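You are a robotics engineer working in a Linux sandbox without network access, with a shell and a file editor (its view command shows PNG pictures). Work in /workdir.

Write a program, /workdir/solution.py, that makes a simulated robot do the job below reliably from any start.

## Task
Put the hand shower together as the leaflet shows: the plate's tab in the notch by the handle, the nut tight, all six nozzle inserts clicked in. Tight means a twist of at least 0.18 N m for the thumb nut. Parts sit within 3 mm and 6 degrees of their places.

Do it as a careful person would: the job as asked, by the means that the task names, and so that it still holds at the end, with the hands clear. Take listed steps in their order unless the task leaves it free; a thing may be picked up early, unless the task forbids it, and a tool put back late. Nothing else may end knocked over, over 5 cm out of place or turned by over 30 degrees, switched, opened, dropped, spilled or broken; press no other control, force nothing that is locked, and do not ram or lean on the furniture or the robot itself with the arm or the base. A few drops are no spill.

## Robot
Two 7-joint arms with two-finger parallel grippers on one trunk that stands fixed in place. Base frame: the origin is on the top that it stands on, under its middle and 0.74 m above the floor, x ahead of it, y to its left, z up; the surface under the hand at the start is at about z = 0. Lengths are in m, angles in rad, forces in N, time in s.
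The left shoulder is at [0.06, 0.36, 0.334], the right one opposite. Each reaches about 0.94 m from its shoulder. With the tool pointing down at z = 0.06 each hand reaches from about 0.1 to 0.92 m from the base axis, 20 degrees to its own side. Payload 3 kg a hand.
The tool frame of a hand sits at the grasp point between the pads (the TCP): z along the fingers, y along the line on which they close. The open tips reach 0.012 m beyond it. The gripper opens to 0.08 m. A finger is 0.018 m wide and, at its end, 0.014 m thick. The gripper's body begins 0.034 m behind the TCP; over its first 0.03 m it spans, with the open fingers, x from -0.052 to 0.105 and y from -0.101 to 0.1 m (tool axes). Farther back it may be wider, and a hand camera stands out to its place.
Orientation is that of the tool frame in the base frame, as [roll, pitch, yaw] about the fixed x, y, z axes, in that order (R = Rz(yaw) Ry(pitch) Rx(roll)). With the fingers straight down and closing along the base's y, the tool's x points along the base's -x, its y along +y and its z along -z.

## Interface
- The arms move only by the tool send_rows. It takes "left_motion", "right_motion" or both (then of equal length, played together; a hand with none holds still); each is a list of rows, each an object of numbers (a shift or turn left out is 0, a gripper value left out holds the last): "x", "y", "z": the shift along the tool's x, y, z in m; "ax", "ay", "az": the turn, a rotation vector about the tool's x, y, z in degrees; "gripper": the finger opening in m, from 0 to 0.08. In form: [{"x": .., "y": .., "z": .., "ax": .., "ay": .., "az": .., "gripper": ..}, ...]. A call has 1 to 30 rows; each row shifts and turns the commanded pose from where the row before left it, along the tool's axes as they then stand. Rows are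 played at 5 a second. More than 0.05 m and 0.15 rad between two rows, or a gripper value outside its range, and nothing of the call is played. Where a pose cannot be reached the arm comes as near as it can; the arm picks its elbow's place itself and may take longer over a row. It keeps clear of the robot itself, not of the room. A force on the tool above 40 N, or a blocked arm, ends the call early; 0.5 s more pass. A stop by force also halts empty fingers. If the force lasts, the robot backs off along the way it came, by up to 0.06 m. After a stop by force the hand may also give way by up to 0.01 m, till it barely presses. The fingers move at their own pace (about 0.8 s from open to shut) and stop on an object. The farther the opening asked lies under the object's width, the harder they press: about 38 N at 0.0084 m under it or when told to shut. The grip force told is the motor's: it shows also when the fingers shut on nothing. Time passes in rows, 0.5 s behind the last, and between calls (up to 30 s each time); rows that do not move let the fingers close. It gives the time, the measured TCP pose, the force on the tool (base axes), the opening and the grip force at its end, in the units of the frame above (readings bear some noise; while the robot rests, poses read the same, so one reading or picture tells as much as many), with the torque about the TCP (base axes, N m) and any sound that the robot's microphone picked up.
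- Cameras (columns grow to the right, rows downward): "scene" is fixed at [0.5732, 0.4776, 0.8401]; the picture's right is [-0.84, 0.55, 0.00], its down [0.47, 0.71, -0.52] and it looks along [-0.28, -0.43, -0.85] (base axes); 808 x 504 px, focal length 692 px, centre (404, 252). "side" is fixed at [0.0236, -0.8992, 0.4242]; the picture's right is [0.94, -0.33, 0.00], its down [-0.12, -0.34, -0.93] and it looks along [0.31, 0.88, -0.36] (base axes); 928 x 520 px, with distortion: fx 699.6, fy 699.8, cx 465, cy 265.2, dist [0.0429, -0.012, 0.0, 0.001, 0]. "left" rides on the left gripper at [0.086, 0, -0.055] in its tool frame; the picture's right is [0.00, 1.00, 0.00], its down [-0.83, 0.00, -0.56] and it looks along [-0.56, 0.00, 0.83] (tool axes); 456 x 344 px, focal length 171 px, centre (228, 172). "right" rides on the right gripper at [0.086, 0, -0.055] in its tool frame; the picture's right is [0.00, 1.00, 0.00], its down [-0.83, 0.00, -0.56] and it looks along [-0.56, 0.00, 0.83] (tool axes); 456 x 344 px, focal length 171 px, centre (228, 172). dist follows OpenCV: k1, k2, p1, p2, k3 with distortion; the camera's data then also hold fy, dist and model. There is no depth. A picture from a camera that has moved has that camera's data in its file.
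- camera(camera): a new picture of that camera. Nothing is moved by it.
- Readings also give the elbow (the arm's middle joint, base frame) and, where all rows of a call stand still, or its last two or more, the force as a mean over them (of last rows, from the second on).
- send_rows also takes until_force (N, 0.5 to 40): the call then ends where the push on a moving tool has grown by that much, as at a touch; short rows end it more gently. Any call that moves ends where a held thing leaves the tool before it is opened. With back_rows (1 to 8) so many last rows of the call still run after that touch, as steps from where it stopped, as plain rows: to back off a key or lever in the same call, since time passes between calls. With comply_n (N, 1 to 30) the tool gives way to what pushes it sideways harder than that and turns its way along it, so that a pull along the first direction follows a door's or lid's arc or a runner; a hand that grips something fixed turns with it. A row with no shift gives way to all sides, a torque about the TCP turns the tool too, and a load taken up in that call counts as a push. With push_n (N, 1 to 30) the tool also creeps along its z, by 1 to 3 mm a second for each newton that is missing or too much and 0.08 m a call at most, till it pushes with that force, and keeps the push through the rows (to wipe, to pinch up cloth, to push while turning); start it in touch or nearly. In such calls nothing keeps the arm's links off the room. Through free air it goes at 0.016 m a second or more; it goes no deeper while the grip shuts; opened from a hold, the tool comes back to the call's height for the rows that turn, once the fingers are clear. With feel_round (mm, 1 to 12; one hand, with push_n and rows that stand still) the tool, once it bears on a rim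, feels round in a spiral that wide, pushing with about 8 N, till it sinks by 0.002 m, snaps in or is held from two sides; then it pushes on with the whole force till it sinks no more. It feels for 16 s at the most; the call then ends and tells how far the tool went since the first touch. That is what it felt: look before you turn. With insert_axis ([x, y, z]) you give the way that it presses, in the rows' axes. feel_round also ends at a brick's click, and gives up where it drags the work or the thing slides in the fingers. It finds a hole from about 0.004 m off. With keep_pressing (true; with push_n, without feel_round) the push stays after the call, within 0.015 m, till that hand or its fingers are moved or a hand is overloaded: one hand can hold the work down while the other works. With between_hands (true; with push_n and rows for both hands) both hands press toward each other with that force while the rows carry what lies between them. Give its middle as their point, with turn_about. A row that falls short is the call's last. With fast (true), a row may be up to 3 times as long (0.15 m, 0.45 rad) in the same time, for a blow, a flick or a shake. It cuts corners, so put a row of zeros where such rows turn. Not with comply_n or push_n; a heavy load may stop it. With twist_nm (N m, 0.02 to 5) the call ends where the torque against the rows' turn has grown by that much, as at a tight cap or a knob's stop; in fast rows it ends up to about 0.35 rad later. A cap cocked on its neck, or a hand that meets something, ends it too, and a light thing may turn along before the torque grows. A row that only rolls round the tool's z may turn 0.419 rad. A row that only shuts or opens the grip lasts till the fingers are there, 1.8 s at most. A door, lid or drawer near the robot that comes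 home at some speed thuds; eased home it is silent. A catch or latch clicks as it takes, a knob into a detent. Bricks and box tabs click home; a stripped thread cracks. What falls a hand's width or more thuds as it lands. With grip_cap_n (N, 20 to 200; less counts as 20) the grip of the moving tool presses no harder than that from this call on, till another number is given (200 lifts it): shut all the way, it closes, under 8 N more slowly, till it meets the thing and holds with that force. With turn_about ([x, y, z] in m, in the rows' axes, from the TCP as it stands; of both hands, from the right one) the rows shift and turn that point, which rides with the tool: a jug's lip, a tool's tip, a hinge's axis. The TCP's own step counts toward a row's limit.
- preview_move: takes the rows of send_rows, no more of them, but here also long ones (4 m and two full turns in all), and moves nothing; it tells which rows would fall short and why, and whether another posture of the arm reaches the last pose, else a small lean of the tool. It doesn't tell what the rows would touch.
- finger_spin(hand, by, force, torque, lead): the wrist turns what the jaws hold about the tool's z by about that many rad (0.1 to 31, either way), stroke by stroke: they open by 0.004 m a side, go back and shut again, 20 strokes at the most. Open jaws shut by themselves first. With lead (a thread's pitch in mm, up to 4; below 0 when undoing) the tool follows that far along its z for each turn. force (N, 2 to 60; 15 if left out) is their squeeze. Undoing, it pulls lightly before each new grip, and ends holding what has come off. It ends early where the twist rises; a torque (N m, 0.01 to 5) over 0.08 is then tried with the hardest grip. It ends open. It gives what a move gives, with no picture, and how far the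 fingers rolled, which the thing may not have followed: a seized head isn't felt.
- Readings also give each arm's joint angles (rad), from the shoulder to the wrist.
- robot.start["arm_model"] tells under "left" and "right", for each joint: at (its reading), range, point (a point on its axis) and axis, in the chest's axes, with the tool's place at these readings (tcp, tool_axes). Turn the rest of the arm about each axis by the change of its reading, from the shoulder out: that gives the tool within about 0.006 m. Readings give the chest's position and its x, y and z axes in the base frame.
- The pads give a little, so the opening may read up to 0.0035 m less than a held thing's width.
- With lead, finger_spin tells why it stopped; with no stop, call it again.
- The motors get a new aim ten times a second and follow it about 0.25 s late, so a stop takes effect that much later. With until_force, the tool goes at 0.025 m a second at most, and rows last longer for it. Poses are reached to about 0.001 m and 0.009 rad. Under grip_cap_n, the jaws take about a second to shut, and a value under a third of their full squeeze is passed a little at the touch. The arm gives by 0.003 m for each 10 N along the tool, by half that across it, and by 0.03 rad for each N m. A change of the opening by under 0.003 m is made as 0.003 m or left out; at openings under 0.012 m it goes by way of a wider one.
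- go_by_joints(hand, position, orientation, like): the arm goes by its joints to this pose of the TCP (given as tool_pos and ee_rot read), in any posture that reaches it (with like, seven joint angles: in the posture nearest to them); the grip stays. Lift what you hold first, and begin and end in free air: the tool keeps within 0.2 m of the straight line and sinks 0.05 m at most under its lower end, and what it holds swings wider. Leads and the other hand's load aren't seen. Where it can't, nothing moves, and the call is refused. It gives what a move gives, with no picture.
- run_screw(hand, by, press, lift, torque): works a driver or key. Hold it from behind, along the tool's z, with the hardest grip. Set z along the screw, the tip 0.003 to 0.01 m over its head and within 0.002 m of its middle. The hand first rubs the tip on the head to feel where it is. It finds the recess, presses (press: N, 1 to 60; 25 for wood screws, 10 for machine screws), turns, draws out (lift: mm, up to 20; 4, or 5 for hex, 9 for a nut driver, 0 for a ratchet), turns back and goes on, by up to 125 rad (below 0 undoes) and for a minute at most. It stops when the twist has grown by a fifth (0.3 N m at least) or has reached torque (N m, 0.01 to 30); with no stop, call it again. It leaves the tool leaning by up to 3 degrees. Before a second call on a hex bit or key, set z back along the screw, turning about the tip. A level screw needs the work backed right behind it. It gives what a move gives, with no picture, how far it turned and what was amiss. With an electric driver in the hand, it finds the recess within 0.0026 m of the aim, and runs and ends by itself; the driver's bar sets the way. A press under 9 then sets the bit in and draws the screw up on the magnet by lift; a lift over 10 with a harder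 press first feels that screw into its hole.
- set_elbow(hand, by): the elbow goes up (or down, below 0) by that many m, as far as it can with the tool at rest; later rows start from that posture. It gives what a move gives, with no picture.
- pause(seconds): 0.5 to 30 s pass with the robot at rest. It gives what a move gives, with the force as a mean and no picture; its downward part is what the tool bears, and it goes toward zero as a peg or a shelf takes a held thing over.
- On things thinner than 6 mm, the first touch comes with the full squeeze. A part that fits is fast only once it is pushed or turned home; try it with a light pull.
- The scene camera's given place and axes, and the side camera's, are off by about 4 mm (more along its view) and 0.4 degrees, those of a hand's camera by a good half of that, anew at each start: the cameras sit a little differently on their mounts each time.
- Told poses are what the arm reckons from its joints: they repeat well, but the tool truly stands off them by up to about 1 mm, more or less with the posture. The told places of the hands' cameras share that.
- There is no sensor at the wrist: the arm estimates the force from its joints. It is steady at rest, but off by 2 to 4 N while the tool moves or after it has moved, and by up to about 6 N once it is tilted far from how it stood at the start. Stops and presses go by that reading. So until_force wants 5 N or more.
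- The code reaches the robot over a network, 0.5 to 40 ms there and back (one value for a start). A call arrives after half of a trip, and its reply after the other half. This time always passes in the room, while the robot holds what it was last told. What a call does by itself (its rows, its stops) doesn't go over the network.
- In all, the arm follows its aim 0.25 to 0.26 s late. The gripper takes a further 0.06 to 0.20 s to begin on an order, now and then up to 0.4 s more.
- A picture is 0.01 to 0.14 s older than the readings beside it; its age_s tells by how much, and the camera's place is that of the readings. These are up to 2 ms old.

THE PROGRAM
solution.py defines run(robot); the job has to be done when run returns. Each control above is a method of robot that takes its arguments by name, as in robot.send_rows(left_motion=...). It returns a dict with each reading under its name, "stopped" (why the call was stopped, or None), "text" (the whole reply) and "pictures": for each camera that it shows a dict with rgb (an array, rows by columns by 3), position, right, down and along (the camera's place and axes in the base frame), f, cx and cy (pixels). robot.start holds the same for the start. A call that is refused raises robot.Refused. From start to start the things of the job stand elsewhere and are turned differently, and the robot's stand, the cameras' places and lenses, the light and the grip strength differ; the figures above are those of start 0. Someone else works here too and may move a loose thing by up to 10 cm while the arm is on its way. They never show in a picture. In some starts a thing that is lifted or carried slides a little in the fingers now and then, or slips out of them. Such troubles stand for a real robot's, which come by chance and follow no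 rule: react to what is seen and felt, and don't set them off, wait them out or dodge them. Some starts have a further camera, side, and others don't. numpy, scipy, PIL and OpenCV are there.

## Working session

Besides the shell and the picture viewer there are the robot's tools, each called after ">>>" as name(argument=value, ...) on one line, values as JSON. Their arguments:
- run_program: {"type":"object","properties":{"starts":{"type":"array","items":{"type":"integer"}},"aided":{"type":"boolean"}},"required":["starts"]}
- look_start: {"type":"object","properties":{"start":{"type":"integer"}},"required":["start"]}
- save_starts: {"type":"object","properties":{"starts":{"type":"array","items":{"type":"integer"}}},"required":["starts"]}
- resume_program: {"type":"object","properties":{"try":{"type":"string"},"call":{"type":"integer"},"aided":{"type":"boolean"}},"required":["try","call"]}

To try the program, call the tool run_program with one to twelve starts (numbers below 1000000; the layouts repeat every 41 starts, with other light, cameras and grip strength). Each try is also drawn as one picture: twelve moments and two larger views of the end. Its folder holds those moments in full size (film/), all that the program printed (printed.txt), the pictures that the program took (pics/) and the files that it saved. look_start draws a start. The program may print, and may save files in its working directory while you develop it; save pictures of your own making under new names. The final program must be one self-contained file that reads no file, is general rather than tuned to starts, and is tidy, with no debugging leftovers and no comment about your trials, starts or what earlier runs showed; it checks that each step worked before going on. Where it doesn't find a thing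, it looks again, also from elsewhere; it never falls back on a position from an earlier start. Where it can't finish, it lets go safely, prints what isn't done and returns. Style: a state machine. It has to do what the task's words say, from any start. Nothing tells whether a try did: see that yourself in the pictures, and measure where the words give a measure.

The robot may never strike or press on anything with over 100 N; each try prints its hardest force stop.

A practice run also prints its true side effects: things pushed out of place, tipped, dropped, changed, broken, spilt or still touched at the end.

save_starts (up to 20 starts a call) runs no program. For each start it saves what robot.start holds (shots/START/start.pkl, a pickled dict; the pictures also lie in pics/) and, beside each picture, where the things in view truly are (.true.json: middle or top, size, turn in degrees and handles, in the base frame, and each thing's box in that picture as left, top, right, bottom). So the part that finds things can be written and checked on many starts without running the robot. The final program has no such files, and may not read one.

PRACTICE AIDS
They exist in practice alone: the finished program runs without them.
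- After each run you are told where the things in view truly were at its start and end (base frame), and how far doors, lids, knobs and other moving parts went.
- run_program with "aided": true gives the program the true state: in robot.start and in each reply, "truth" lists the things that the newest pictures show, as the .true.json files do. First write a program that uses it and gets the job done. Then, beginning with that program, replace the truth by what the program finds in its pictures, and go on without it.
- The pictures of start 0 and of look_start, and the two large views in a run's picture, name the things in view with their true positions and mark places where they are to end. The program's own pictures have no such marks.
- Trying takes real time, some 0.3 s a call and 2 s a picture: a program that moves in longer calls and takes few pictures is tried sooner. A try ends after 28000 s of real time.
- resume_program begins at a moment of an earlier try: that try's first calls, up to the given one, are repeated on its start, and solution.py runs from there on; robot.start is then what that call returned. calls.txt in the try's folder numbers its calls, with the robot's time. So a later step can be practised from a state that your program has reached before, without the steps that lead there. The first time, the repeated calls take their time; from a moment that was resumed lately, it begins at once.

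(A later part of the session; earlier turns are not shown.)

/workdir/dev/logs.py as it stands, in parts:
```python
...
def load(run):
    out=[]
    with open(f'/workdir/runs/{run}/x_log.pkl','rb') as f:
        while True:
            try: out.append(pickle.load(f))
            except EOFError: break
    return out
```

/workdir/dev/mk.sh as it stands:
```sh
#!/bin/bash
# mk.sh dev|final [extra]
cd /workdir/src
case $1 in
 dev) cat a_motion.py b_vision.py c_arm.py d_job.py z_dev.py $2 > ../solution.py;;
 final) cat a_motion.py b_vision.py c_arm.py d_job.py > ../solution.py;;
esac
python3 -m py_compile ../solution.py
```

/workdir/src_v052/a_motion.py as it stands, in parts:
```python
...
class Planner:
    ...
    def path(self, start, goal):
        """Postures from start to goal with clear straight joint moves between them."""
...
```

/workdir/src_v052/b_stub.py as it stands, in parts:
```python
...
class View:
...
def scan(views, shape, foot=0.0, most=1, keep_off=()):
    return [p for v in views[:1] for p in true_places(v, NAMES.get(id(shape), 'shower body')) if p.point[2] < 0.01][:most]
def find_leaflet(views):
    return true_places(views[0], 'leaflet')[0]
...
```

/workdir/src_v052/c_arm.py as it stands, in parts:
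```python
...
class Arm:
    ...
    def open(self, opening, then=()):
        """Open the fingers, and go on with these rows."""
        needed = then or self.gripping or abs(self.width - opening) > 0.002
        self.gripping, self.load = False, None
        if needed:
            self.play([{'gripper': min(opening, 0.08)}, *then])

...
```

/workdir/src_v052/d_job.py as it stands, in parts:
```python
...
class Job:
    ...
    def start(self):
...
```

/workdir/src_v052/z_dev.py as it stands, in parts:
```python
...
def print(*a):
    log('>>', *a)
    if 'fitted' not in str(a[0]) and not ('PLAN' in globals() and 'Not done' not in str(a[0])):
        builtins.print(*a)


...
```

View /workdir/dev/m.png

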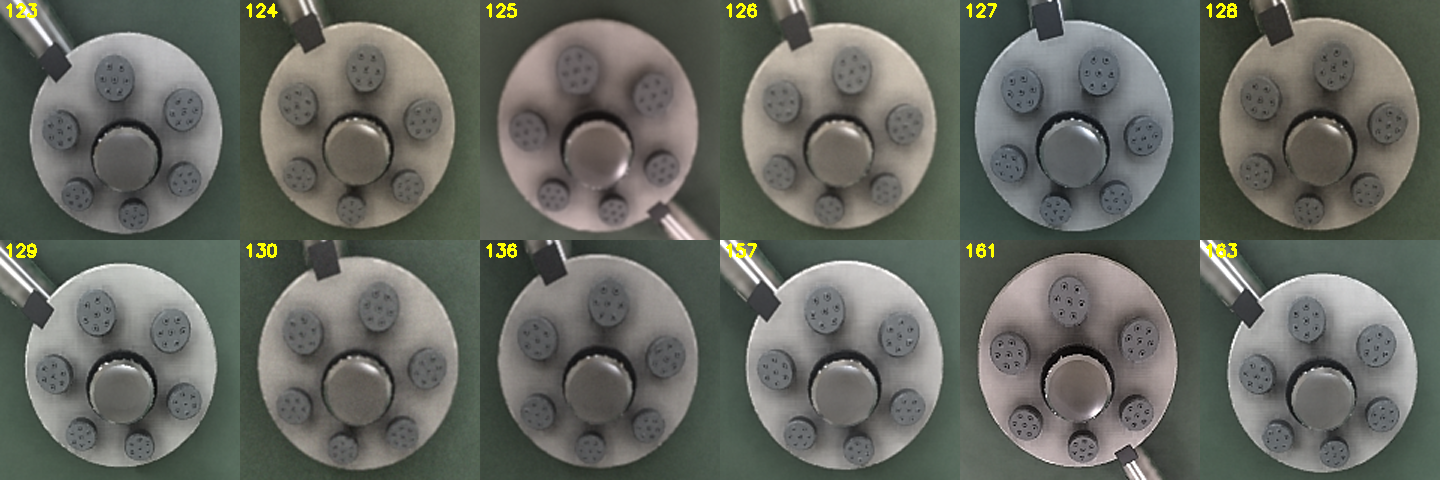

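>>> run_program(starts=[131,132,133,134,135,137,138,139,140,141,142,143])

```text
start 131: the program ran to its end; ended at 761 s after 553 calls; force stops 1, the hardest at 40 N; side effects: none; picture: runs/053_start131/film.png
truly, at the start (base frame, m): shower body middle [0.292, -0.308, 0.028], turned -81.0 degrees; flow disc middle [0.357, -0.068, 0.005], turned -93.0 degrees; rotor middle [0.319, 0.015, 0.006], turned -115.0 degrees; face plate middle [0.444, 0.063, 0.01], turned -94.0 degrees; spray ring middle [0.276, 0.083, 0.004], turned -103.0 degrees; nozzle insert middle [0.399, -0.375, 0.015], turned -90.0 degrees; nozzle insert middle [0.399, -0.43, 0.015], turned -90.0 degrees; nozzle insert middle [0.399, -0.485, 0.015], turned -90.0 degrees; nozzle insert middle [0.451, -0.375, 0.015], turned -90.0 degrees; nozzle insert middle [0.451, -0.43, 0.015], turned -90.0 degrees; nozzle insert middle [0.451, -0.485, 0.015], turned -90.0 degrees; thumb nut middle [0.317, -0.487, 0.006], turned -125.0 degrees; leaflet middle [0.606, -0.244, 0.133], turned -87.0 degrees
truly, at the end (base frame, m): shower body middle [0.3, 0.037, 0.028], turned -96.0 degrees; flow disc middle [0.307, 0.11, 0.017], turned -124.0 degrees; rotor middle [0.307, 0.11, 0.027], turned -143.0 degrees; face plate middle [0.307, 0.107, 0.04], turned -96.0 degrees; spray ring middle [0.307, 0.11, 0.044], turned -168.0 degrees; nozzle insert middle [0.322, 0.075, 0.041], turned -7.0 degrees; nozzle insert middle [0.269, 0.114, 0.041], turned -82.0 degrees; nozzle insert middle [0.33, 0.141, 0.041], turned 60.0 degrees; nozzle insert middle [0.345, 0.106, 0.041], turned 69.0 degrees; nozzle insert middle [0.285, 0.08, 0.041], turned -23.0 degrees; nozzle insert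 middle [0.292, 0.145, 0.041], turned -21.0 degrees; thumb nut middle [0.307, 0.11, 0.055], turned 15.0 degrees
flow disc fitted
rotor fitted
face plate fitted
spray ring fitted
thumb nut fitted
nozzle insert fitted
nozzle insert fitted
put_in_hole: the nozzle insert left the fingers
the nozzle insert is not in its place
the nozzle insert lay tilted by 180 degrees
the nozzle insert lay tilted by 180 degrees
the nozzle insert lay tilted by 61 degrees
nozzle insert fitted
nozzle insert fitted
nozzle insert fitted
nozzle insert fitted
The hand shower is put together.

start 132: the program ran to its end; ended at 794 s after 580 calls; force stops 0; side effects: none; picture: runs/053_start132/film.png
truly, at the start (base frame, m): shower body middle [0.232, -0.282, 0.028], turned -100.0 degrees; flow disc middle [0.113, -0.043, 0.005], turned -76.0 degrees; rotor middle [0.137, 0.069, 0.006], turned -73.0 degrees; face plate middle [0.378, 0.062, 0.01], turned -95.0 degrees; spray ring middle [0.204, 0.155, 0.004], turned -54.0 degrees; nozzle insert middle [0.349, -0.375, 0.015], turned -90.0 degrees; nozzle insert middle [0.349, -0.43, 0.015], turned -90.0 degrees; nozzle insert middle [0.349, -0.485, 0.015], turned -90.0 degrees; nozzle insert middle [0.401, -0.375, 0.015], turned -90.0 degrees; nozzle insert middle [0.401, -0.43, 0.015], turned -90.0 degrees; nozzle insert middle [0.401, -0.485, 0.015], turned -90.0 degrees; thumb nut middle [0.134, -0.508, 0.006], turned -111.0 degrees; leaflet middle [0.593, -0.165, 0.133], turned -89.0 degrees
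truly, at the end (base frame, m): shower body middle [0.286, 0.041, 0.028], turned -104.0 degrees; face plate middle [0.303, 0.109, 0.04], turned -104.0 degrees; spray ring middle [0.304, 0.112, 0.044], turned -113.0 degrees; nozzle insert middle [0.33, 0.139, 0.041], turned 136.0 degrees; nozzle insert middle [0.314, 0.075, 0.041], turned 105.0 degrees; nozzle insert middle [0.277, 0.085, 0.041], turned -78.0 degrees; nozzle insert middle [0.293, 0.148, 0.041], turned 15.0 degrees; nozzle insert middle [0.34, 0.102, 0.041], turned 42.0 degrees; nozzle insert middle [0.267, 0.121, 0.041], turned 61.0 degrees; thumb nut middle [0.304, 0.112, 0.055], turned -80.0 degrees
flow disc fitted
rotor fitted
face plate fitted
put_on_stud: the spray ring left the fingers
the spray ring is not in its place
the spray ring lay tilted by 5 degrees
put_on_stud: the spray ring left the fingers
spray ring fitted
set_down: the thumb nut left the fingers
the thumb nut is not in its place
thumb nut fitted
nozzle insert fitted
nozzle insert fitted
nozzle insert fitted
nozzle insert fitted
nozzle insert fitted
nozzle insert fitted
The hand shower is put together.

start 133: the program ran to its end; ended at 581 s after 441 calls; force stops 0; side effects: none; picture: runs/053_start133/film.png
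truly, at the start (base frame, m): shower body middle [0.218, -0.293, 0.028], turned -111.0 degrees; flow disc middle [0.225, -0.049, 0.005], turned -94.0 degrees; rotor middle [0.105, -0.048, 0.006], turned -62.0 degrees; face plate middle [0.375, -0.005, 0.01], turned -85.0 degrees; spray ring middle [0.214, 0.045, 0.004], turned -112.0 degrees; nozzle insert middle [0.349, -0.425, 0.015], turned -90.0 degrees; nozzle insert middle [0.349, -0.48, 0.015], turned -90.0 degrees; nozzle insert middle [0.349, -0.535, 0.015], turned -90.0 degrees; nozzle insert middle [0.401, -0.425, 0.015], turned -90.0 degrees; nozzle insert middle [0.401, -0.48, 0.015], turned -90.0 degrees; nozzle insert middle [0.401, -0.535, 0.015], turned -90.0 degrees; thumb nut middle [0.218, -0.479, 0.006], turned -77.0 degrees; leaflet middle [0.584, -0.26, 0.133], turned -95.0 degrees
truly, at the end (base frame, m): shower body middle [0.283, 0.042, 0.028], turned -105.0 degrees; flow disc middle [0.301, 0.113, 0.017], turned -58.0 degrees; rotor middle [0.301, 0.113, 0.027], turned -40.0 degrees; face plate middle [0.301, 0.11, 0.04], turned -105.0 degrees; spray ring middle [0.301, 0.114, 0.044], turned -174.0 degrees; nozzle insert middle [0.311, 0.077, 0.041], turned 104.0 degrees; nozzle insert middle [0.265, 0.124, 0.041], turned 18.0 degrees; nozzle insert middle [0.328, 0.14, 0.041], turned -60.0 degrees; nozzle insert middle [0.338, 0.104, 0.041], turned 30.0 degrees; nozzle insert middle [0.274, 0.087, 0.041], turned -75.0 degrees; nozzle insert middle [0.292, 0.15, 0.041], turned 15.0 degrees; thumb nut middle [0.302, 0.113, 0.055], turned -147.0 degrees
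flow disc fitted
rotor fitted
face plate fitted
spray ring fitted
thumb nut fitted
nozzle insert fitted
nozzle insert fitted
nozzle insert fitted
nozzle insert fitted
nozzle insert fitted
nozzle insert fitted
The hand shower is put together.

start 134: the program ran to its end; ended at 550 s after 434 calls; force stops 0; side effects: none; picture: runs/053_start134/film.png
truly, at the start (base frame, m): shower body middle [0.229, -0.283, 0.028], turned -96.0 degrees; flow disc middle [0.225, -0.039, 0.005], turned -117.0 degrees; rotor middle [0.251, 0.038, 0.006], turned -61.0 degrees; face plate middle [0.38, -0.005, 0.01], turned -85.0 degrees; spray ring middle [0.172, 0.121, 0.004], turned -52.0 degrees; nozzle insert middle [0.349, -0.375, 0.015], turned -90.0 degrees; nozzle insert middle [0.349, -0.43, 0.015], turned -90.0 degrees; nozzle insert middle [0.349, -0.485, 0.015], turned -90.0 degrees; nozzle insert middle [0.401, -0.375, 0.015], turned -90.0 degrees; nozzle insert middle [0.401, -0.43, 0.015], turned -90.0 degrees; nozzle insert middle [0.401, -0.485, 0.015], turned -90.0 degrees; thumb nut middle [0.173, -0.507, 0.006], turned -105.0 degrees; leaflet middle [0.594, -0.215, 0.133], turned -83.0 degrees
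truly, at the end (base frame, m): shower body middle [0.285, 0.038, 0.028], turned -103.0 degrees; flow disc middle [0.301, 0.109, 0.017], turned -79.0 degrees; rotor middle [0.302, 0.108, 0.027], turned -113.0 degrees; face plate middle [0.301, 0.106, 0.04], turned -103.0 degrees; spray ring middle [0.302, 0.11, 0.044], turned 113.0 degrees; nozzle insert middle [0.339, 0.101, 0.041], turned -103.0 degrees; nozzle insert middle [0.327, 0.137, 0.041], turned 138.0 degrees; nozzle insert middle [0.265, 0.118, 0.041], turned 43.0 degrees; nozzle insert middle [0.29, 0.145, 0.041], turned 18.0 degrees; nozzle insert middle [0.313, 0.073, 0.041], turned 3.0 degrees; nozzle insert middle [0.276, 0.081, 0.041], turned -73.0 degrees; thumb nut middle [0.302, 0.109, 0.055], turned -116.0 degrees
flow disc fitted
rotor fitted
face plate fitted
spray ring fitted
thumb nut fitted
nozzle insert fitted
nozzle insert fitted
nozzle insert fitted
nozzle insert fitted
nozzle insert fitted
nozzle insert fitted
The hand shower is put together.

start 135: the program ran to its end; ended at 600 s after 456 calls; force stops 0; side effects: none; picture: runs/053_start135/film.png
truly, at the start (base frame, m): shower body middle [0.216, -0.274, 0.028], turned -89.0 degrees; flow disc middle [0.164, -0.09, 0.005], turned -59.0 degrees; rotor middle [0.325, 0.055, 0.006], turned -91.0 degrees; face plate middle [0.372, -0.092, 0.01], turned -43.0 degrees; spray ring middle [0.294, 0.129, 0.004], turned -117.0 degrees; nozzle insert middle [0.349, -0.425, 0.015], turned -90.0 degrees; nozzle insert middle [0.349, -0.48, 0.015], turned -90.0 degrees; nozzle insert middle [0.349, -0.535, 0.015], turned -90.0 degrees; nozzle insert middle [0.401, -0.425, 0.015], turned -90.0 degrees;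 nozzle insert middle [0.401, -0.48, 0.015], turned -90.0 degrees; nozzle insert middle [0.401, -0.535, 0.015], turned -90.0 degrees; thumb nut middle [0.155, -0.455, 0.006], turned -53.0 degrees; leaflet middle [0.597, -0.292, 0.133], turned -94.0 degrees
truly, at the end (base frame, m): shower body middle [0.282, 0.041, 0.028], turned -106.0 degrees; flow disc middle [0.302, 0.112, 0.017], turned -137.0 degrees; rotor middle [0.303, 0.112, 0.027], turned -170.0 degrees; face plate middle [0.301, 0.108, 0.04], turned -106.0 degrees; spray ring middle [0.302, 0.112, 0.044], turned -148.0 degrees; nozzle insert middle [0.311, 0.075, 0.041], turned 103.0 degrees; nozzle insert middle [0.293, 0.149, 0.041], turned 14.0 degrees; nozzle insert middle [0.339, 0.101, 0.041], turned 58.0 degrees; nozzle insert middle [0.275, 0.085, 0.041], turned -91.0 degrees; nozzle insert middle [0.266, 0.122, 0.041], turned 43.0 degrees; nozzle insert middle [0.33, 0.138, 0.041], turned -61.0 degrees; thumb nut middle [0.302, 0.111, 0.055], turned -60.0 degrees
flow disc fitted
rotor fitted
face plate fitted
spray ring fitted
thumb nut fitted
nozzle insert fitted
nozzle insert fitted
nozzle insert fitted
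nozzle insert fitted
nozzle insert fitted
nozzle insert fitted
The hand shower is put together.

start 137: the program ran to its end; ended at 595 s after 499 calls; force stops 0; side effects: none; picture: runs/053_start137/film.png
truly, at the start (base frame, m): shower body middle [0.227, -0.278, 0.028], turned -106.0 degrees; flow disc middle [0.216, -0.075, 0.005], turned -101.0 degrees; rotor middle [0.082, -0.056, 0.006], turned -125.0 degrees; face plate middle [0.355, -0.005, 0.01], turned -62.0 degrees; spray ring middle [0.255, 0.155, 0.004], turned -62.0 degrees; nozzle insert middle [0.349, -0.425, 0.015], turned -90.0 degrees; nozzle insert middle [0.349, -0.48, 0.015], turned -90.0 degrees; nozzle insert middle [0.349, -0.535, 0.015], turned -90.0 degrees; nozzle insert middle [0.401, -0.425, 0.015], turned -90.0 degrees; nozzle insert middle [0.401, -0.48, 0.015], turned -90.0 degrees; nozzle insert middle [0.401, -0.535, 0.015], turned -90.0 degrees; thumb nut middle [0.11, -0.466, 0.006], turned -128.0 degrees; leaflet middle [0.565, -0.12, 0.133], turned -94.0 degrees
truly, at the end (base frame, m): shower body middle [0.288, 0.041, 0.028], turned -98.0 degrees; flow disc middle [0.299, 0.113, 0.017], turned -79.0 degrees; rotor middle [0.298, 0.113, 0.027], turned -40.0 degrees; face plate middle [0.298, 0.11, 0.04], turned -99.0 degrees; spray ring middle [0.299, 0.114, 0.044], turned 74.0 degrees; nozzle insert middle [0.312, 0.078, 0.041], turned 111.0 degrees; nozzle insert middle [0.285, 0.149, 0.041], turned 66.0 degrees; nozzle insert middle [0.336, 0.107, 0.041], turned 65.0 degrees; nozzle insert middle [0.275, 0.084, 0.041], turned -94.0 degrees; nozzle insert middle [0.261, 0.119, 0.041], turned 45.0 degrees; nozzle insert middle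 [0.322, 0.143, 0.041], turned -53.0 degrees; thumb nut middle [0.298, 0.113, 0.055], turned -134.0 degrees
flow disc fitted
lift_out: the left arm finds no way there
lift_out: the left arm finds no way there
rotor fitted
face plate fitted
spray ring fitted
thumb nut fitted
nozzle insert fitted
nozzle insert fitted
nozzle insert fitted
nozzle insert fitted
nozzle insert fitted
nozzle insert fitted
The hand shower is put together.

start 138: the program ran to its end; ended at 598 s after 464 calls; force stops 0; side effects: none; picture: runs/053_start138/film.png
truly, at the start (base frame, m): shower body middle [0.206, -0.241, 0.028], turned -93.0 degrees; flow disc middle [0.275, 0.056, 0.005], turned -94.0 degrees; rotor middle [0.139, 0.028, 0.006], turned -100.0 degrees; face plate middle [0.384, 0.02, 0.01], turned -84.0 degrees; spray ring middle [0.228, 0.231, 0.004], turned -127.0 degrees; nozzle insert middle [0.349, -0.325, 0.015], turned -90.0 degrees; nozzle insert middle [0.349, -0.38, 0.015], turned -90.0 degrees; nozzle insert middle [0.349, -0.435, 0.015], turned -90.0 degrees; nozzle insert middle [0.401, -0.325, 0.015], turned -90.0 degrees; nozzle insert middle [0.401, -0.38, 0.015], turned -90.0 degrees; nozzle insert middle [0.401, -0.435, 0.015], turned -90.0 degrees; thumb nut middle [0.198, -0.454, 0.006], turned -83.0 degrees; leaflet middle [0.599, -0.055, 0.133], turned -92.0 degrees
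truly, at the end (base frame, m): shower body middle [0.279, 0.04, 0.028], turned -106.0 degrees; flow disc middle [0.299, 0.11, 0.017], turned -138.0 degrees; rotor middle [0.299, 0.111, 0.027], turned -98.0 degrees; face plate middle [0.298, 0.107, 0.04], turned -105.0 degrees; spray ring middle [0.298, 0.11, 0.044], turned -39.0 degrees; nozzle insert middle [0.326, 0.137, 0.041], turned 123.0 degrees; nozzle insert middle [0.309, 0.074, 0.041], turned 91.0 degrees; nozzle insert middle [0.262, 0.12, 0.041], turned -104.0 degrees; nozzle insert middle [0.289, 0.147, 0.041], turned 77.0 degrees; nozzle insert middle [0.336, 0.1, 0.041], turned -16.0 degrees; nozzle insert middle [0.272, 0.084, 0.041], turned 30.0 degrees; thumb nut middle [0.3, 0.111, 0.055], turned -76.0 degrees
flow disc fitted
rotor fitted
face plate fitted
put_on_stud: the spray ring left the fingers
the spray ring is not in its place
spray ring fitted
thumb nut fitted
nozzle insert fitted
nozzle insert fitted
nozzle insert fitted
nozzle insert fitted
nozzle insert fitted
nozzle insert fitted
The hand shower is put together.

start 139: the program ran to its end; ended at 580 s after 455 calls; force stops 0; side effects: none; picture: runs/053_start139/film.png
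truly, at the start (base frame, m): shower body middle [0.257, -0.286, 0.028], turned -93.0 degrees; flow disc middle [0.099, -0.154, 0.005], turned -112.0 degrees; rotor middle [0.158, -0.01, 0.006], turned -91.0 degrees; face plate middle [0.347, -0.029, 0.01], turned -66.0 degrees; spray ring middle [0.163, 0.112, 0.004], turned -80.0 degrees; nozzle insert middle [0.349, -0.425, 0.015], turned -90.0 degrees; nozzle insert middle [0.349, -0.48, 0.015], turned -90.0 degrees; nozzle insert middle [0.349, -0.535, 0.015], turned -90.0 degrees; nozzle insert middle [0.401, -0.425, 0.015], turned -90.0 degrees; nozzle insert middle [0.401, -0.48, 0.015], turned -90.0 degrees; nozzle insert middle [0.401, -0.535, 0.015], turned -90.0 degrees; thumb nut middle [0.22, -0.524, 0.006], turned -105.0 degrees; leaflet middle [0.558, -0.26, 0.133], turned -91.0 degrees
truly, at the end (base frame, m): shower body middle [0.297, 0.036, 0.028], turned -98.0 degrees; face plate middle [0.307, 0.105, 0.04], turned -98.0 degrees; spray ring middle [0.307, 0.109, 0.044], turned 68.0 degrees; nozzle insert middle [0.284, 0.078, 0.041], turned 173.0 degrees; nozzle insert middle [0.293, 0.144, 0.041], turned 8.0 degrees; nozzle insert middle [0.345, 0.103, 0.041], turned -82.0 degrees; nozzle insert middle [0.322, 0.073, 0.041], turned 9.0 degrees; nozzle insert middle [0.27, 0.114, 0.041], turned 37.0 degrees; nozzle insert middle [0.331, 0.138, 0.041], turned 53.0 degrees; thumb nut middle [0.307, 0.108, 0.055], turned -161.0 degrees
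flow disc fitted
rotor fitted
face plate fitted
spray ring fitted
thumb nut fitted
nozzle insert fitted
nozzle insert fitted
nozzle insert fitted
nozzle insert fitted
nozzle insert fitted
nozzle insert fitted
The hand shower is put together.

start 140: the program ran to its end; ended at 628 s after 467 calls; force stops 0; side effects: none; picture: runs/053_start140/film.png
truly, at the start (base frame, m): shower body middle [0.252, -0.285, 0.028], turned -85.0 degrees; flow disc middle [0.236, -0.053, 0.005], turned -116.0 degrees; rotor middle [0.169, -0.038, 0.006], turned -81.0 degrees; face plate middle [0.367, -0.008, 0.01], turned -72.0 degrees; spray ring middle [0.168, 0.08, 0.004], turned -91.0 degrees; nozzle insert middle [0.349, -0.425, 0.015], turned -90.0 degrees; nozzle insert middle [0.349, -0.48, 0.015], turned -90.0 degrees; nozzle insert middle [0.349, -0.535, 0.015], turned -90.0 degrees; nozzle insert middle [0.401, -0.425, 0.015], turned -90.0 degrees; nozzle insert middle [0.401, -0.48, 0.015], turned -90.0 degrees; nozzle insert middle [0.401, -0.535, 0.015], turned -90.0 degrees; thumb nut middle [0.165, -0.564, 0.006], turned -126.0 degrees; leaflet middle [0.579, -0.187, 0.133], turned -88.0 degrees
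truly, at the end (base frame, m): shower body middle [0.293, 0.038, 0.028], turned -96.0 degrees; flow disc middle [0.299, 0.111, 0.017], turned -103.0 degrees; rotor middle [0.3, 0.11, 0.027], turned -49.0 degrees; face plate middle [0.3, 0.107, 0.04], turned -97.0 degrees; spray ring middle [0.3, 0.111, 0.044], turned 87.0 degrees; nozzle insert middle [0.277, 0.08, 0.041], turned 143.0 degrees; nozzle insert middle [0.285, 0.146, 0.041], turned -7.0 degrees; nozzle insert middle [0.338, 0.106, 0.041], turned 69.0 degrees; nozzle insert middle [0.315, 0.076, 0.041], turned -8.0 degrees; nozzle insert middle [0.262, 0.115, 0.041], turned 51.0 degrees; nozzle insert middle [0.323, 0.141, 0.041], turned -71.0 degrees; thumb nut middle [0.3, 0.11, 0.055], turned -174.0 degrees
survey_table: the shower body or the leaflet is not in sight
survey_table: the shower body or the leaflet is not in sight
pick: no grip on the flow disc: the fingers are 0.000 apart
pick: the flow disc is no longer there
flow disc fitted
rotor fitted
face plate fitted
spray ring fitted
thumb nut fitted
nozzle insert fitted
nozzle insert fitted
nozzle insert fitted
nozzle insert fitted
nozzle insert fitted
nozzle insert fitted
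The hand shower is put together.

start 141: the program ran to its end; ended at 585 s after 445 calls; force stops 0; side effects: none; picture: runs/053_start141/film.png
truly, at the start (base frame, m): shower body middle [0.238, -0.305, 0.028], turned -93.0 degrees; flow disc middle [0.115, -0.171, 0.005], turned -112.0 degrees; rotor middle [0.21, -0.072, 0.006], turned -108.0 degrees; face plate middle [0.365, -0.056, 0.01], turned -66.0 degrees; spray ring middle [0.18, 0.063, 0.004], turned -91.0 degrees; nozzle insert middle [0.349, -0.425, 0.015], turned -90.0 degrees; nozzle insert middle [0.349, -0.48, 0.015], turned -90.0 degrees; nozzle insert middle [0.349, -0.535, 0.015], turned -90.0 degrees; nozzle insert middle [0.401, -0.425, 0.015], turned -90.0 degrees; nozzle insert middle [0.401, -0.48, 0.015], turned -90.0 degrees; nozzle insert middle [0.401, -0.535, 0.015], turned -90.0 degrees; thumb nut middle [0.119, -0.526, 0.006], turned -60.0 degrees; leaflet middle [0.593, -0.065, 0.133], turned -84.0 degrees
truly, at the end (base frame, m): shower body middle [0.293, 0.04, 0.028], turned -100.0 degrees; flow disc middle [0.306, 0.112, 0.017], turned -17.0 degrees; rotor middle [0.306, 0.112, 0.027], turned 123.0 degrees; face plate middle [0.306, 0.109, 0.04], turned -100.0 degrees; spray ring middle [0.307, 0.112, 0.044], turned -125.0 degrees; nozzle insert middle [0.282, 0.083, 0.041], turned 140.0 degrees; nozzle insert middle [0.294, 0.148, 0.041], turned -9.0 degrees; nozzle insert middle [0.344, 0.105, 0.041], turned 80.0 degrees; nozzle insert middle [0.319, 0.076, 0.041], turned -70.0 degrees; nozzle insert middle [0.269, 0.119, 0.041], turned 50.0 degrees; nozzle insert middle [0.331, 0.141, 0.041], turned -70.0 degrees; thumb nut middle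 [0.306, 0.112, 0.055], turned -30.0 degrees
put_on_stud: the shower head has moved
flow disc fitted
rotor fitted
face plate fitted
spray ring fitted
thumb nut fitted
nozzle insert fitted
nozzle insert fitted
nozzle insert fitted
nozzle insert fitted
nozzle insert fitted
nozzle insert fitted
The hand shower is put together.

start 142: the program ran to its end; ended at 588 s after 437 calls; force stops 0; side effects: none; picture: runs/053_start142/film.png
truly, at the start (base frame, m): shower body middle [0.21, -0.292, 0.028], turned -102.0 degrees; flow disc middle [0.191, -0.048, 0.005], turned -58.0 degrees; rotor middle [0.118, 0.016, 0.006], turned -119.0 degrees; face plate middle [0.332, -0.015, 0.01], turned -92.0 degrees; spray ring middle [0.238, 0.157, 0.004], turned -62.0 degrees; nozzle insert middle [0.349, -0.425, 0.015], turned -90.0 degrees; nozzle insert middle [0.349, -0.48, 0.015], turned -90.0 degrees; nozzle insert middle [0.349, -0.535, 0.015], turned -90.0 degrees; nozzle insert middle [0.401, -0.425, 0.015], turned -90.0 degrees; nozzle insert middle [0.401, -0.48, 0.015], turned -90.0 degrees; nozzle insert middle [0.401, -0.535, 0.015], turned -90.0 degrees; thumb nut middle [0.218, -0.518, 0.006], turned -88.0 degrees; leaflet middle [0.562, -0.292, 0.133], turned -97.0 degrees
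truly, at the end (base frame, m): shower body middle [0.288, 0.035, 0.028], turned -101.0 degrees; rotor middle [0.301, 0.107, 0.027], turned -102.0 degrees; face plate middle [0.301, 0.104, 0.04], turned -102.0 degrees; spray ring middle [0.302, 0.108, 0.044], turned 87.0 degrees; nozzle insert middle [0.339, 0.1, 0.041], turned -135.0 degrees; nozzle insert middle [0.265, 0.115, 0.041], turned -68.0 degrees; nozzle insert middle [0.327, 0.136, 0.041], turned -56.0 degrees; nozzle insert middle [0.314, 0.071, 0.041], turned 5.0 degrees; nozzle insert middle [0.277, 0.079, 0.041], turned -28.0 degrees; nozzle insert middle [0.29, 0.143, 0.041], turned -6.0 degrees; thumb nut middle [0.302, 0.107, 0.055], turned 139.0 degrees; leaflet middle [0.562, -0.292, 0.133], turned -97.0 degrees
flow disc fitted
rotor fitted
face plate fitted
spray ring fitted
thumb nut fitted
nozzle insert fitted
nozzle insert fitted
nozzle insert fitted
nozzle insert fitted
nozzle insert fitted
nozzle insert fitted
The hand shower is put together.

start 143: the program ran to its end; ended at 620 s after 474 calls; force stops 0; side effects: none; picture: runs/053_start143/film.png
truly, at the start (base frame, m): shower body middle [0.22, -0.237, 0.028], turned -70.0 degrees; flow disc middle [0.102, -0.009, 0.005], turned -71.0 degrees; rotor middle [0.181, 0.059, 0.006], turned -62.0 degrees; face plate middle [0.346, 0.036, 0.01], turned -76.0 degrees; spray ring middle [0.392, 0.197, 0.004], turned -69.0 degrees; nozzle insert middle [0.349, -0.325, 0.015], turned -90.0 degrees; nozzle insert middle [0.349, -0.38, 0.015], turned -90.0 degrees; nozzle insert middle [0.349, -0.435, 0.015], turned -90.0 degrees; nozzle insert middle [0.401, -0.325, 0.015], turned -90.0 degrees; nozzle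 insert middle [0.401, -0.38, 0.015], turned -90.0 degrees; nozzle insert middle [0.401, -0.435, 0.015], turned -90.0 degrees; thumb nut middle [0.253, -0.489, 0.006], turned -58.0 degrees; leaflet middle [0.573, -0.11, 0.133], turned -100.0 degrees
truly, at the end (base frame, m): shower body middle [0.281, 0.039, 0.028], turned -106.0 degrees; flow disc middle [0.301, 0.109, 0.017], turned -152.0 degrees; rotor middle [0.301, 0.109, 0.027], turned -82.0 degrees; face plate middle [0.301, 0.106, 0.04], turned -106.0 degrees; spray ring middle [0.302, 0.109, 0.044], turned -86.0 degrees; nozzle insert middle [0.338, 0.099, 0.041], turned 164.0 degrees; nozzle insert middle [0.311, 0.073, 0.041], turned 73.0 degrees; nozzle insert middle [0.274, 0.083, 0.041], turned 134.0 degrees; nozzle insert middle [0.329, 0.136, 0.041], turned -92.0 degrees; nozzle insert middle [0.265, 0.12, 0.041], turned 23.0 degrees; nozzle insert middle [0.293, 0.146, 0.041], turned 84.0 degrees; thumb nut middle [0.301, 0.11, 0.055], turned -169.0 degrees
flow disc fitted
rotor fitted
face plate fitted
spray ring fitted
thumb nut fitted
nozzle insert fitted
nozzle insert fitted
nozzle insert fitted
nozzle insert fitted
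nozzle insert fitted
nozzle insert fitted
The hand shower is put together.
```

```bash
cd /workdir; grep -n -i "stop\|force" runs/053_start131/calls.txt | head; tail -3 runs/053_start131/calls.txt; awk 'NR>=425 && NR<=560' runs/053_start131/calls.txt | awk '{printf "%s:%s:%s ", $1,$2,substr($4,1,3)}'; cat dev/sheet.py; cat dev/resume.py
```

```text
550 757.8 s camera
551 759.6 s go_by_joints
552 761.5 s go_by_joints
425:598.5:go_ 426:598.5:pre 427:599.5:sen 428:600.2:sen 429:601.0:sen 430:603.1:sen 431:604.0:sen 432:605.8:sen 433:606.9:sen 434:609.0:go_ 435:611.1:go_ 436:613.1:go_ 437:615.2:go_ 438:615.2:pre 439:616.6:sen 440:619.9:sen 441:620.9:sen 442:622.6:sen 443:624.9:go_ 444:627.2:go_ 445:629.5:go_ 446:629.5:cam 447:631.6:go_ 448:633.7:go_ 449:635.8:go_ 450:637.9:go_ 451:637.9:cam 452:639.5:go_ 453:639.6:cam 454:641.4:go_ 455:643.2:go_ 456:643.2:cam 457:649.6:go_ 458:649.6:pre 459:650.5:sen 460:652.7:sen 461:653.6:sen 462:655.6:sen 463:656.7:sen 464:658.3:go_ 465:659.9:go_ 466:660.0:pre 467:660.0:cam 468:661.5:sen 469:662.3:sen 470:663.0:sen 471:663.9:sen 472:665.8:sen 473:668.5:sen 474:669.5:sen 475:670.6:sen 476:672.2:go_ 477:672.2:cam 478:673.2:sen 479:675.3:go_ 480:677.7:go_ 481:677.7:pre 482:677.8:cam 483:679.5:sen 484:680.2:sen 485:682.4:sen 486:683.5:sen 487:685.2:sen 488:686.4:sen 489:688.1:go_ 490:689.7:go_ 491:689.7:pre 492:689.8:cam 493:690.8:sen 494:691.5:sen 495:692.3:sen 496:693.0:sen 497:695.0:sen 498:697.9:sen 499:698.9:sen 500:699.8:sen 501:700.8:go_ 502:700.8:cam 503:701.8:sen 504:705.0:go_ 505:705.0:pre 506:705.1:cam 507:706.1:sen 508:707.0:sen 509:707.7:sen 510:709.8:sen 511:711.9:sen 512:713.7:sen 513:714.8:sen 514:718.0:go_ 515:718.0:pre 516:718.1:cam 517:719.5:sen 518:720.2:sen 519:721.7:sen 520:722.5:sen 521:724.3:sen 522:727.1:sen 523:728.1:sen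 524:729.0:sen 525:730.2:go_ 526:730.2:cam 527:731.2:sen 528:733.9:go_ 529:734.0:pre 530:734.0:cam 531:735.0:sen 532:735.7:sen 533:736.4:sen 534:738.6:sen 535:739.7:sen 536:741.7:sen 537:742.8:sen 538:745.4:go_ 539:745.4:pre 540:745.5:cam 541:747.6:sen 542:748.4:sen 543:749.1:sen 544:749.8:sen 545:751.8:sen 546:754.6:sen 547:755.6:sen 548:756.5:sen 549:757.8:go_ 550:757.8:cam 551:759.6:go_ 552:761.5:go_ import sys,glob,os,json
from PIL import Image,ImageDraw
run=sys.argv[1];a,b=int(sys.argv[2]),int(sys.argv[3]);cols=int(sys.argv[4]) if len(sys.argv)>4 else 5
fs=[f for f in sorted(glob.glob(f'/workdir/runs/{run}/pics/*.png'),key=lambda f:int(os.path.basename(f).split("_")[0])) if a<=int(os.path.basename(f).split("_")[0])<=b and int(os.path.basename(f).split("_")[0])>0]
w=1500//cols;h=int(w*230/456);im=Image.new('RGB',(w*cols,h*((len(fs)+cols-1)//cols)))
for k,f in enumerate(fs):
    p=Image.open(f).convert('RGB').crop((0,0,456,230)).resize((w,h),Image.LANCZOS);d=json.load(open(f[:-3]+'json'))
    ImageDraw.Draw(p).text((2,2),os.path.basename(f)[:5]+' %.2f %.2f %.2f'%tuple(d['position']),fill=(255,255,0));im.paste(p,(k%cols*w,k//cols*h))
im.save('/workdir/dev/m.png');print(len(fs),im.size)
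# resume.py run 'pattern' [k]  -> src/t_state.py, prints the call number
import sys,re; sys.path.insert(0,'/workdir/dev')
from vis import *
run,pat=sys.argv[1:3];k=int(sys.argv[3]) if len(sys.argv)>3 else 0
line=[l for l in open(f'/workdir/runs/{run}/x_dev.txt') if l.startswith('== '+pat)][k]
t=float(re.search(r't=([\d.]+)',line).group(1))
calls=[l.split() for l in open(f'/workdir/runs/{run}/calls.txt')]
n=max(int(c[0]) for c in calls if float(c[1])<=t+.01)
L=logs.load(run);E=[e for e in L if e['t']<=t];N=[e for e in L if e['t']>t][0]
M={h:([e['mount'] for e in L if e['hand']==h and e['t']<=N['t']] or [np.zeros(6)])[-1].tolist() for h in('left','right')}
leaf=[p for e in L for p in true_places(e['truth'],'leaflet')][0]
places={}
for name,P in PARTS.items():
    for e in L:
        if e['t']>t: break
        f=[p for p in true_places(e['truth'],name) if p.point[2]<.008]
        if name=='nozzle insert':
            if len(f)>len(places.get(name,[])) or len(f)==N['left']: places[name]=f
        elif true_places(e['truth'],name): places[name]=f
pl={n:[(p.point.tolist(),float(p.yaw)) for p in v] for n,v in places.items()}
open('/workdir/src/t_state.py','w').write(f'''

def restore(job):
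    job.left.mount, job.right.mount = np.array({M['left']}), np.array({M['right']})
    job.leaflet = Place(np.array({leaf.point.tolist()}), {leaf.yaw})
    job.head = Place(np.array({N['head'][0].tolist()}), {N['head'][1]})
    job.to_fit = job.to_fit[-{N['left']}:]
    job.empty_holes = {N['empty']}
    job.arm = job.{E[-1]['hand']}
    for part in set(job.to_fit):
        job.places[part] = [Place(np.array(p), y) for p, y in {pl}.get(part.name, [])]
    job.start = job.{pat.split()[0]}


def run(robot):
    global JOB
    if 'arm_model' not in robot.start:
        robot.start['arm_model'] = ARM_MODEL
    install(robot)
    JOB = Job(robot)
    restore(JOB)
    tamper(JOB)
    JOB.run()
''')
print(line.strip(),'call',n,{k:len(v) for k,v in pl.items()})
```

View /workdir/runs/053_start131/film.png

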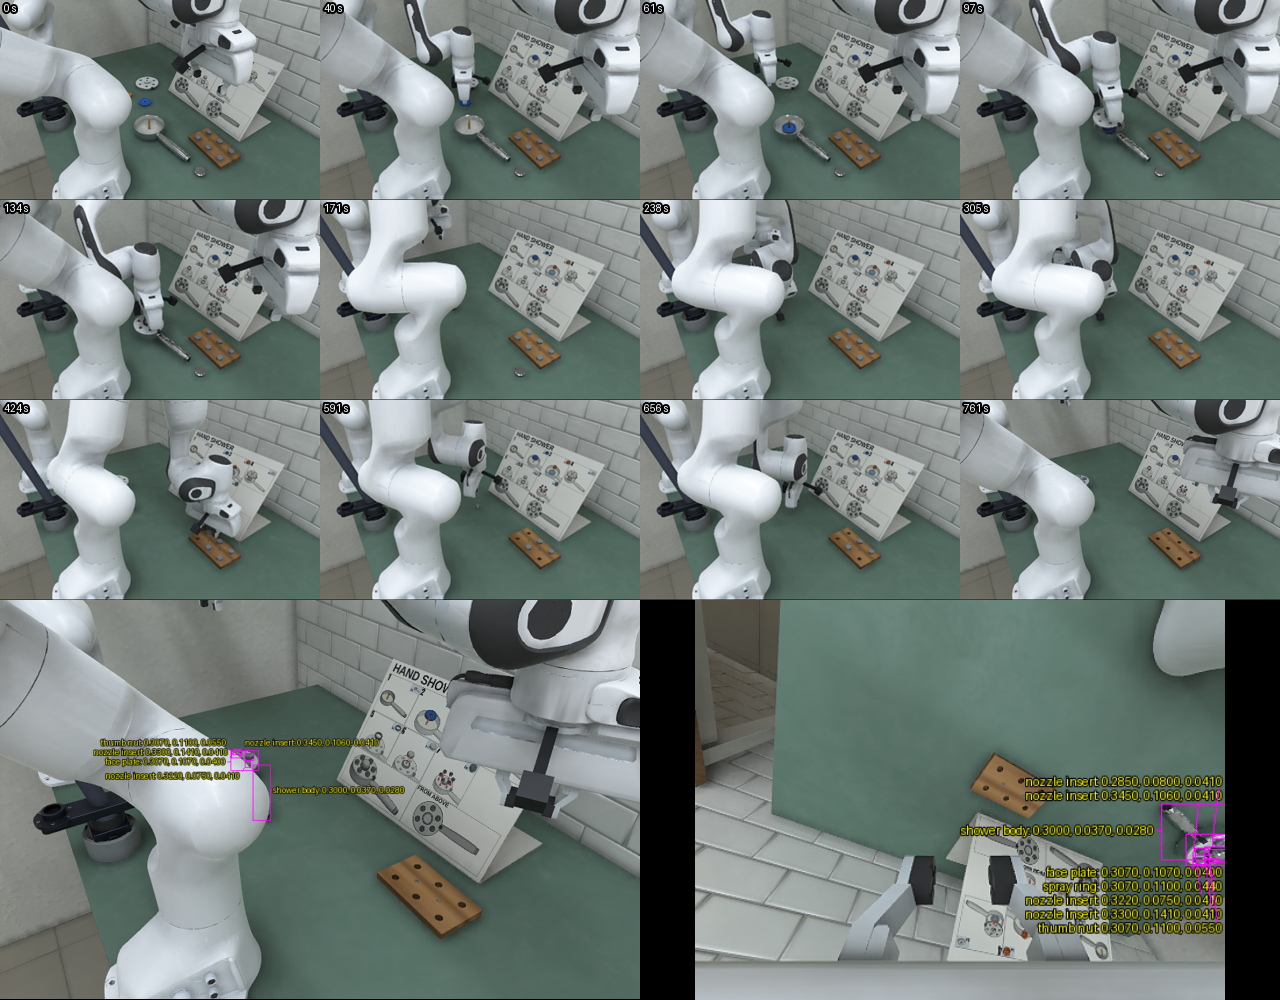

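```bash
cd /workdir; awk 'NR>=325 && NR<=425' runs/053_start131/calls.txt | awk '{printf "%s:%s:%s ", $1,$2,substr($4,1,3)}'; cat > solution.py <<'F'
def run(robot):
    print([l for l in robot.start['text'].split('\n') if 'stop' in l], [k for k in robot.start if 'stop' in k])
F
```

```text
325:443.3:cam 326:444.2:sen 327:447.4:go_ 328:447.4:pre 329:447.5:cam 330:449.2:sen 331:449.9:sen 332:450.7:sen 333:452.8:sen 334:454.0:sen 335:455.7:sen 336:456.6:sen 337:458.4:go_ 338:459.6:sen 339:461.0:go_ 340:461.1:cam 341:462.5:go_ 342:462.5:cam 343:464.9:go_ 344:464.9:cam 345:467.2:go_ 346:467.2:cam 347:469.4:go_ 348:471.6:go_ 349:473.7:go_ 350:475.9:go_ 351:475.9:cam 352:479.0:go_ 353:480.9:go_ 354:480.9:cam 355:483.0:go_ 356:485.2:go_ 357:487.5:go_ 358:489.8:go_ 359:489.8:cam 360:491.9:go_ 361:491.9:cam 362:493.7:go_ 363:495.9:go_ 364:495.9:cam 365:502.5:go_ 366:504.6:go_ 367:504.6:pre 368:505.6:sen 369:507.7:sen 370:508.6:sen 371:510.4:sen 372:511.5:sen 373:512.8:go_ 374:512.9:pre 375:513.8:sen 376:517.1:sen 377:518.1:sen 378:519.4:sen 379:521.6:go_ 380:523.8:go_ 381:526.0:go_ 382:526.0:cam 383:528.2:go_ 384:530.1:go_ 385:530.2:cam 386:531.9:go_ 387:533.8:go_ 388:535.7:go_ 389:537.6:go_ 390:537.7:cam 391:540.0:go_ 392:540.1:cam 393:547.0:go_ 394:547.0:pre 395:548.0:sen 396:548.8:sen 397:549.5:sen 398:551.7:sen 399:552.6:sen 400:554.5:sen 401:555.7:sen 402:557.6:go_ 403:559.6:go_ 404:561.5:go_ 405:561.5:pre 406:562.9:sen 407:566.2:sen 408:567.1:sen 409:568.9:sen 410:571.0:go_ 411:573.2:go_ 412:575.4:go_ 413:575.4:cam 414:577.5:go_ 415:579.6:go_ 416:581.7:go_ 417:583.8:go_ 418:583.8:cam 419:586.4:go_ 420:586.4:cam 421:588.6:go_ 422:590.7:go_ 423:590.7:cam 424:596.7:go_ 425:598.5:go_ 
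```

>>> resume_program(try="053_start131", call=433)

```text
start 131: the program ran to its end; ended at 572 s after 0 calls; force stops 3, the hardest at 52 N; side effects: hs dial is still touched; picture: runs/054_start131/film.png
truly, at the start (base frame, m): shower body middle [0.292, -0.308, 0.028], turned -81.0 degrees; flow disc middle [0.357, -0.068, 0.005], turned -93.0 degrees; rotor middle [0.319, 0.015, 0.006], turned -115.0 degrees; face plate middle [0.444, 0.063, 0.01], turned -94.0 degrees; spray ring middle [0.276, 0.083, 0.004], turned -103.0 degrees; nozzle insert middle [0.399, -0.375, 0.015], turned -90.0 degrees; nozzle insert middle [0.399, -0.43, 0.015], turned -90.0 degrees; nozzle insert middle [0.399, -0.485, 0.015], turned -90.0 degrees; nozzle insert middle [0.451, -0.375, 0.015], turned -90.0 degrees; nozzle insert middle [0.451, -0.43, 0.015], turned -90.0 degrees; nozzle insert middle [0.451, -0.485, 0.015], turned -90.0 degrees; thumb nut middle [0.317, -0.487, 0.006], turned -125.0 degrees; leaflet middle [0.606, -0.244, 0.133], turned -87.0 degrees
truly, at the end (base frame, m): shower body middle [0.294, 0.046, 0.028], turned -96.0 degrees; flow disc middle [0.301, 0.119, 0.017], turned -123.0 degrees; rotor middle [0.301, 0.119, 0.027], turned -145.0 degrees; face plate middle [0.301, 0.115, 0.04], turned -96.0 degrees; spray ring middle [0.301, 0.118, 0.044], turned 165.0 degrees; nozzle insert middle [0.318, -0.424, 0.009], turned -90.0 degrees; nozzle insert middle [0.399, -0.43, 0.015], turned -90.0 degrees; nozzle insert middle [0.446, -0.204, 0.009], turned -9.0 degrees; nozzle insert middle [0.451, -0.43, 0.015], turned -90.0 degrees; nozzle insert middle [0.451, -0.485, 0.015], turned -90.0 degrees; thumb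 nut middle [0.302, 0.119, 0.055], turned 84.0 degrees; leaflet middle [0.612, -0.244, 0.133], turned -87.0 degrees
['stops so far: 3, the hardest at 52 N'] ['stopped', 'stops so far']
```

```bash
cd /workdir; bash dev/mk.sh final; python3 dev/sheet.py 053_start140 1 45 4; python3 - <<'F'
import json,glob,os,numpy as np
from PIL import Image
import solution as S
run='runs/053_start140'
fs=sorted(glob.glob(run+'/pics/*_left.png'),key=lambda f:int(os.path.basename(f).split('_')[0]))[1:13]
V=[]
for f in fs:
    d=json.load(open(f[:-3]+'json'));d={k:(np.array(v) if isinstance(v,list) else v) for k,v in d.items()};d['rgb']=np.array(Image.open(f).convert('RGB'));V.append(S.View(d,np.zeros(6)))
for k in (0,4,8):
    v=V[k:k+4];print([os.path.basename(f) for f in fs[k:k+4]],S.find_leaflet(v),S.scan(v,S.BODY_SHAPE))
F
```

```text
14 (1500, 756)
['008_left.png', '010_left.png', '014_left.png', '016_left.png'] Place(point=array([ 0.476, -0.186,  0.   ]), yaw=np.float64(0.050000000000000044)) []
['020_left.png', '022_left.png', '026_left.png', '028_left.png'] Place(point=array([ 0.484, -0.186,  0.   ]), yaw=np.float64(0.050000000000000044)) []
['031_left.png', '033_left.png', '035_left.png', '037_left.png'] Place(point=array([ 0.468, -0.186,  0.   ]), yaw=np.float64(5.551115123125783e-17)) [Place(point=array([ 0.24851744, -0.2118851 ,  0.        ]), yaw=np.float64(-1.5538728861050806))]
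```

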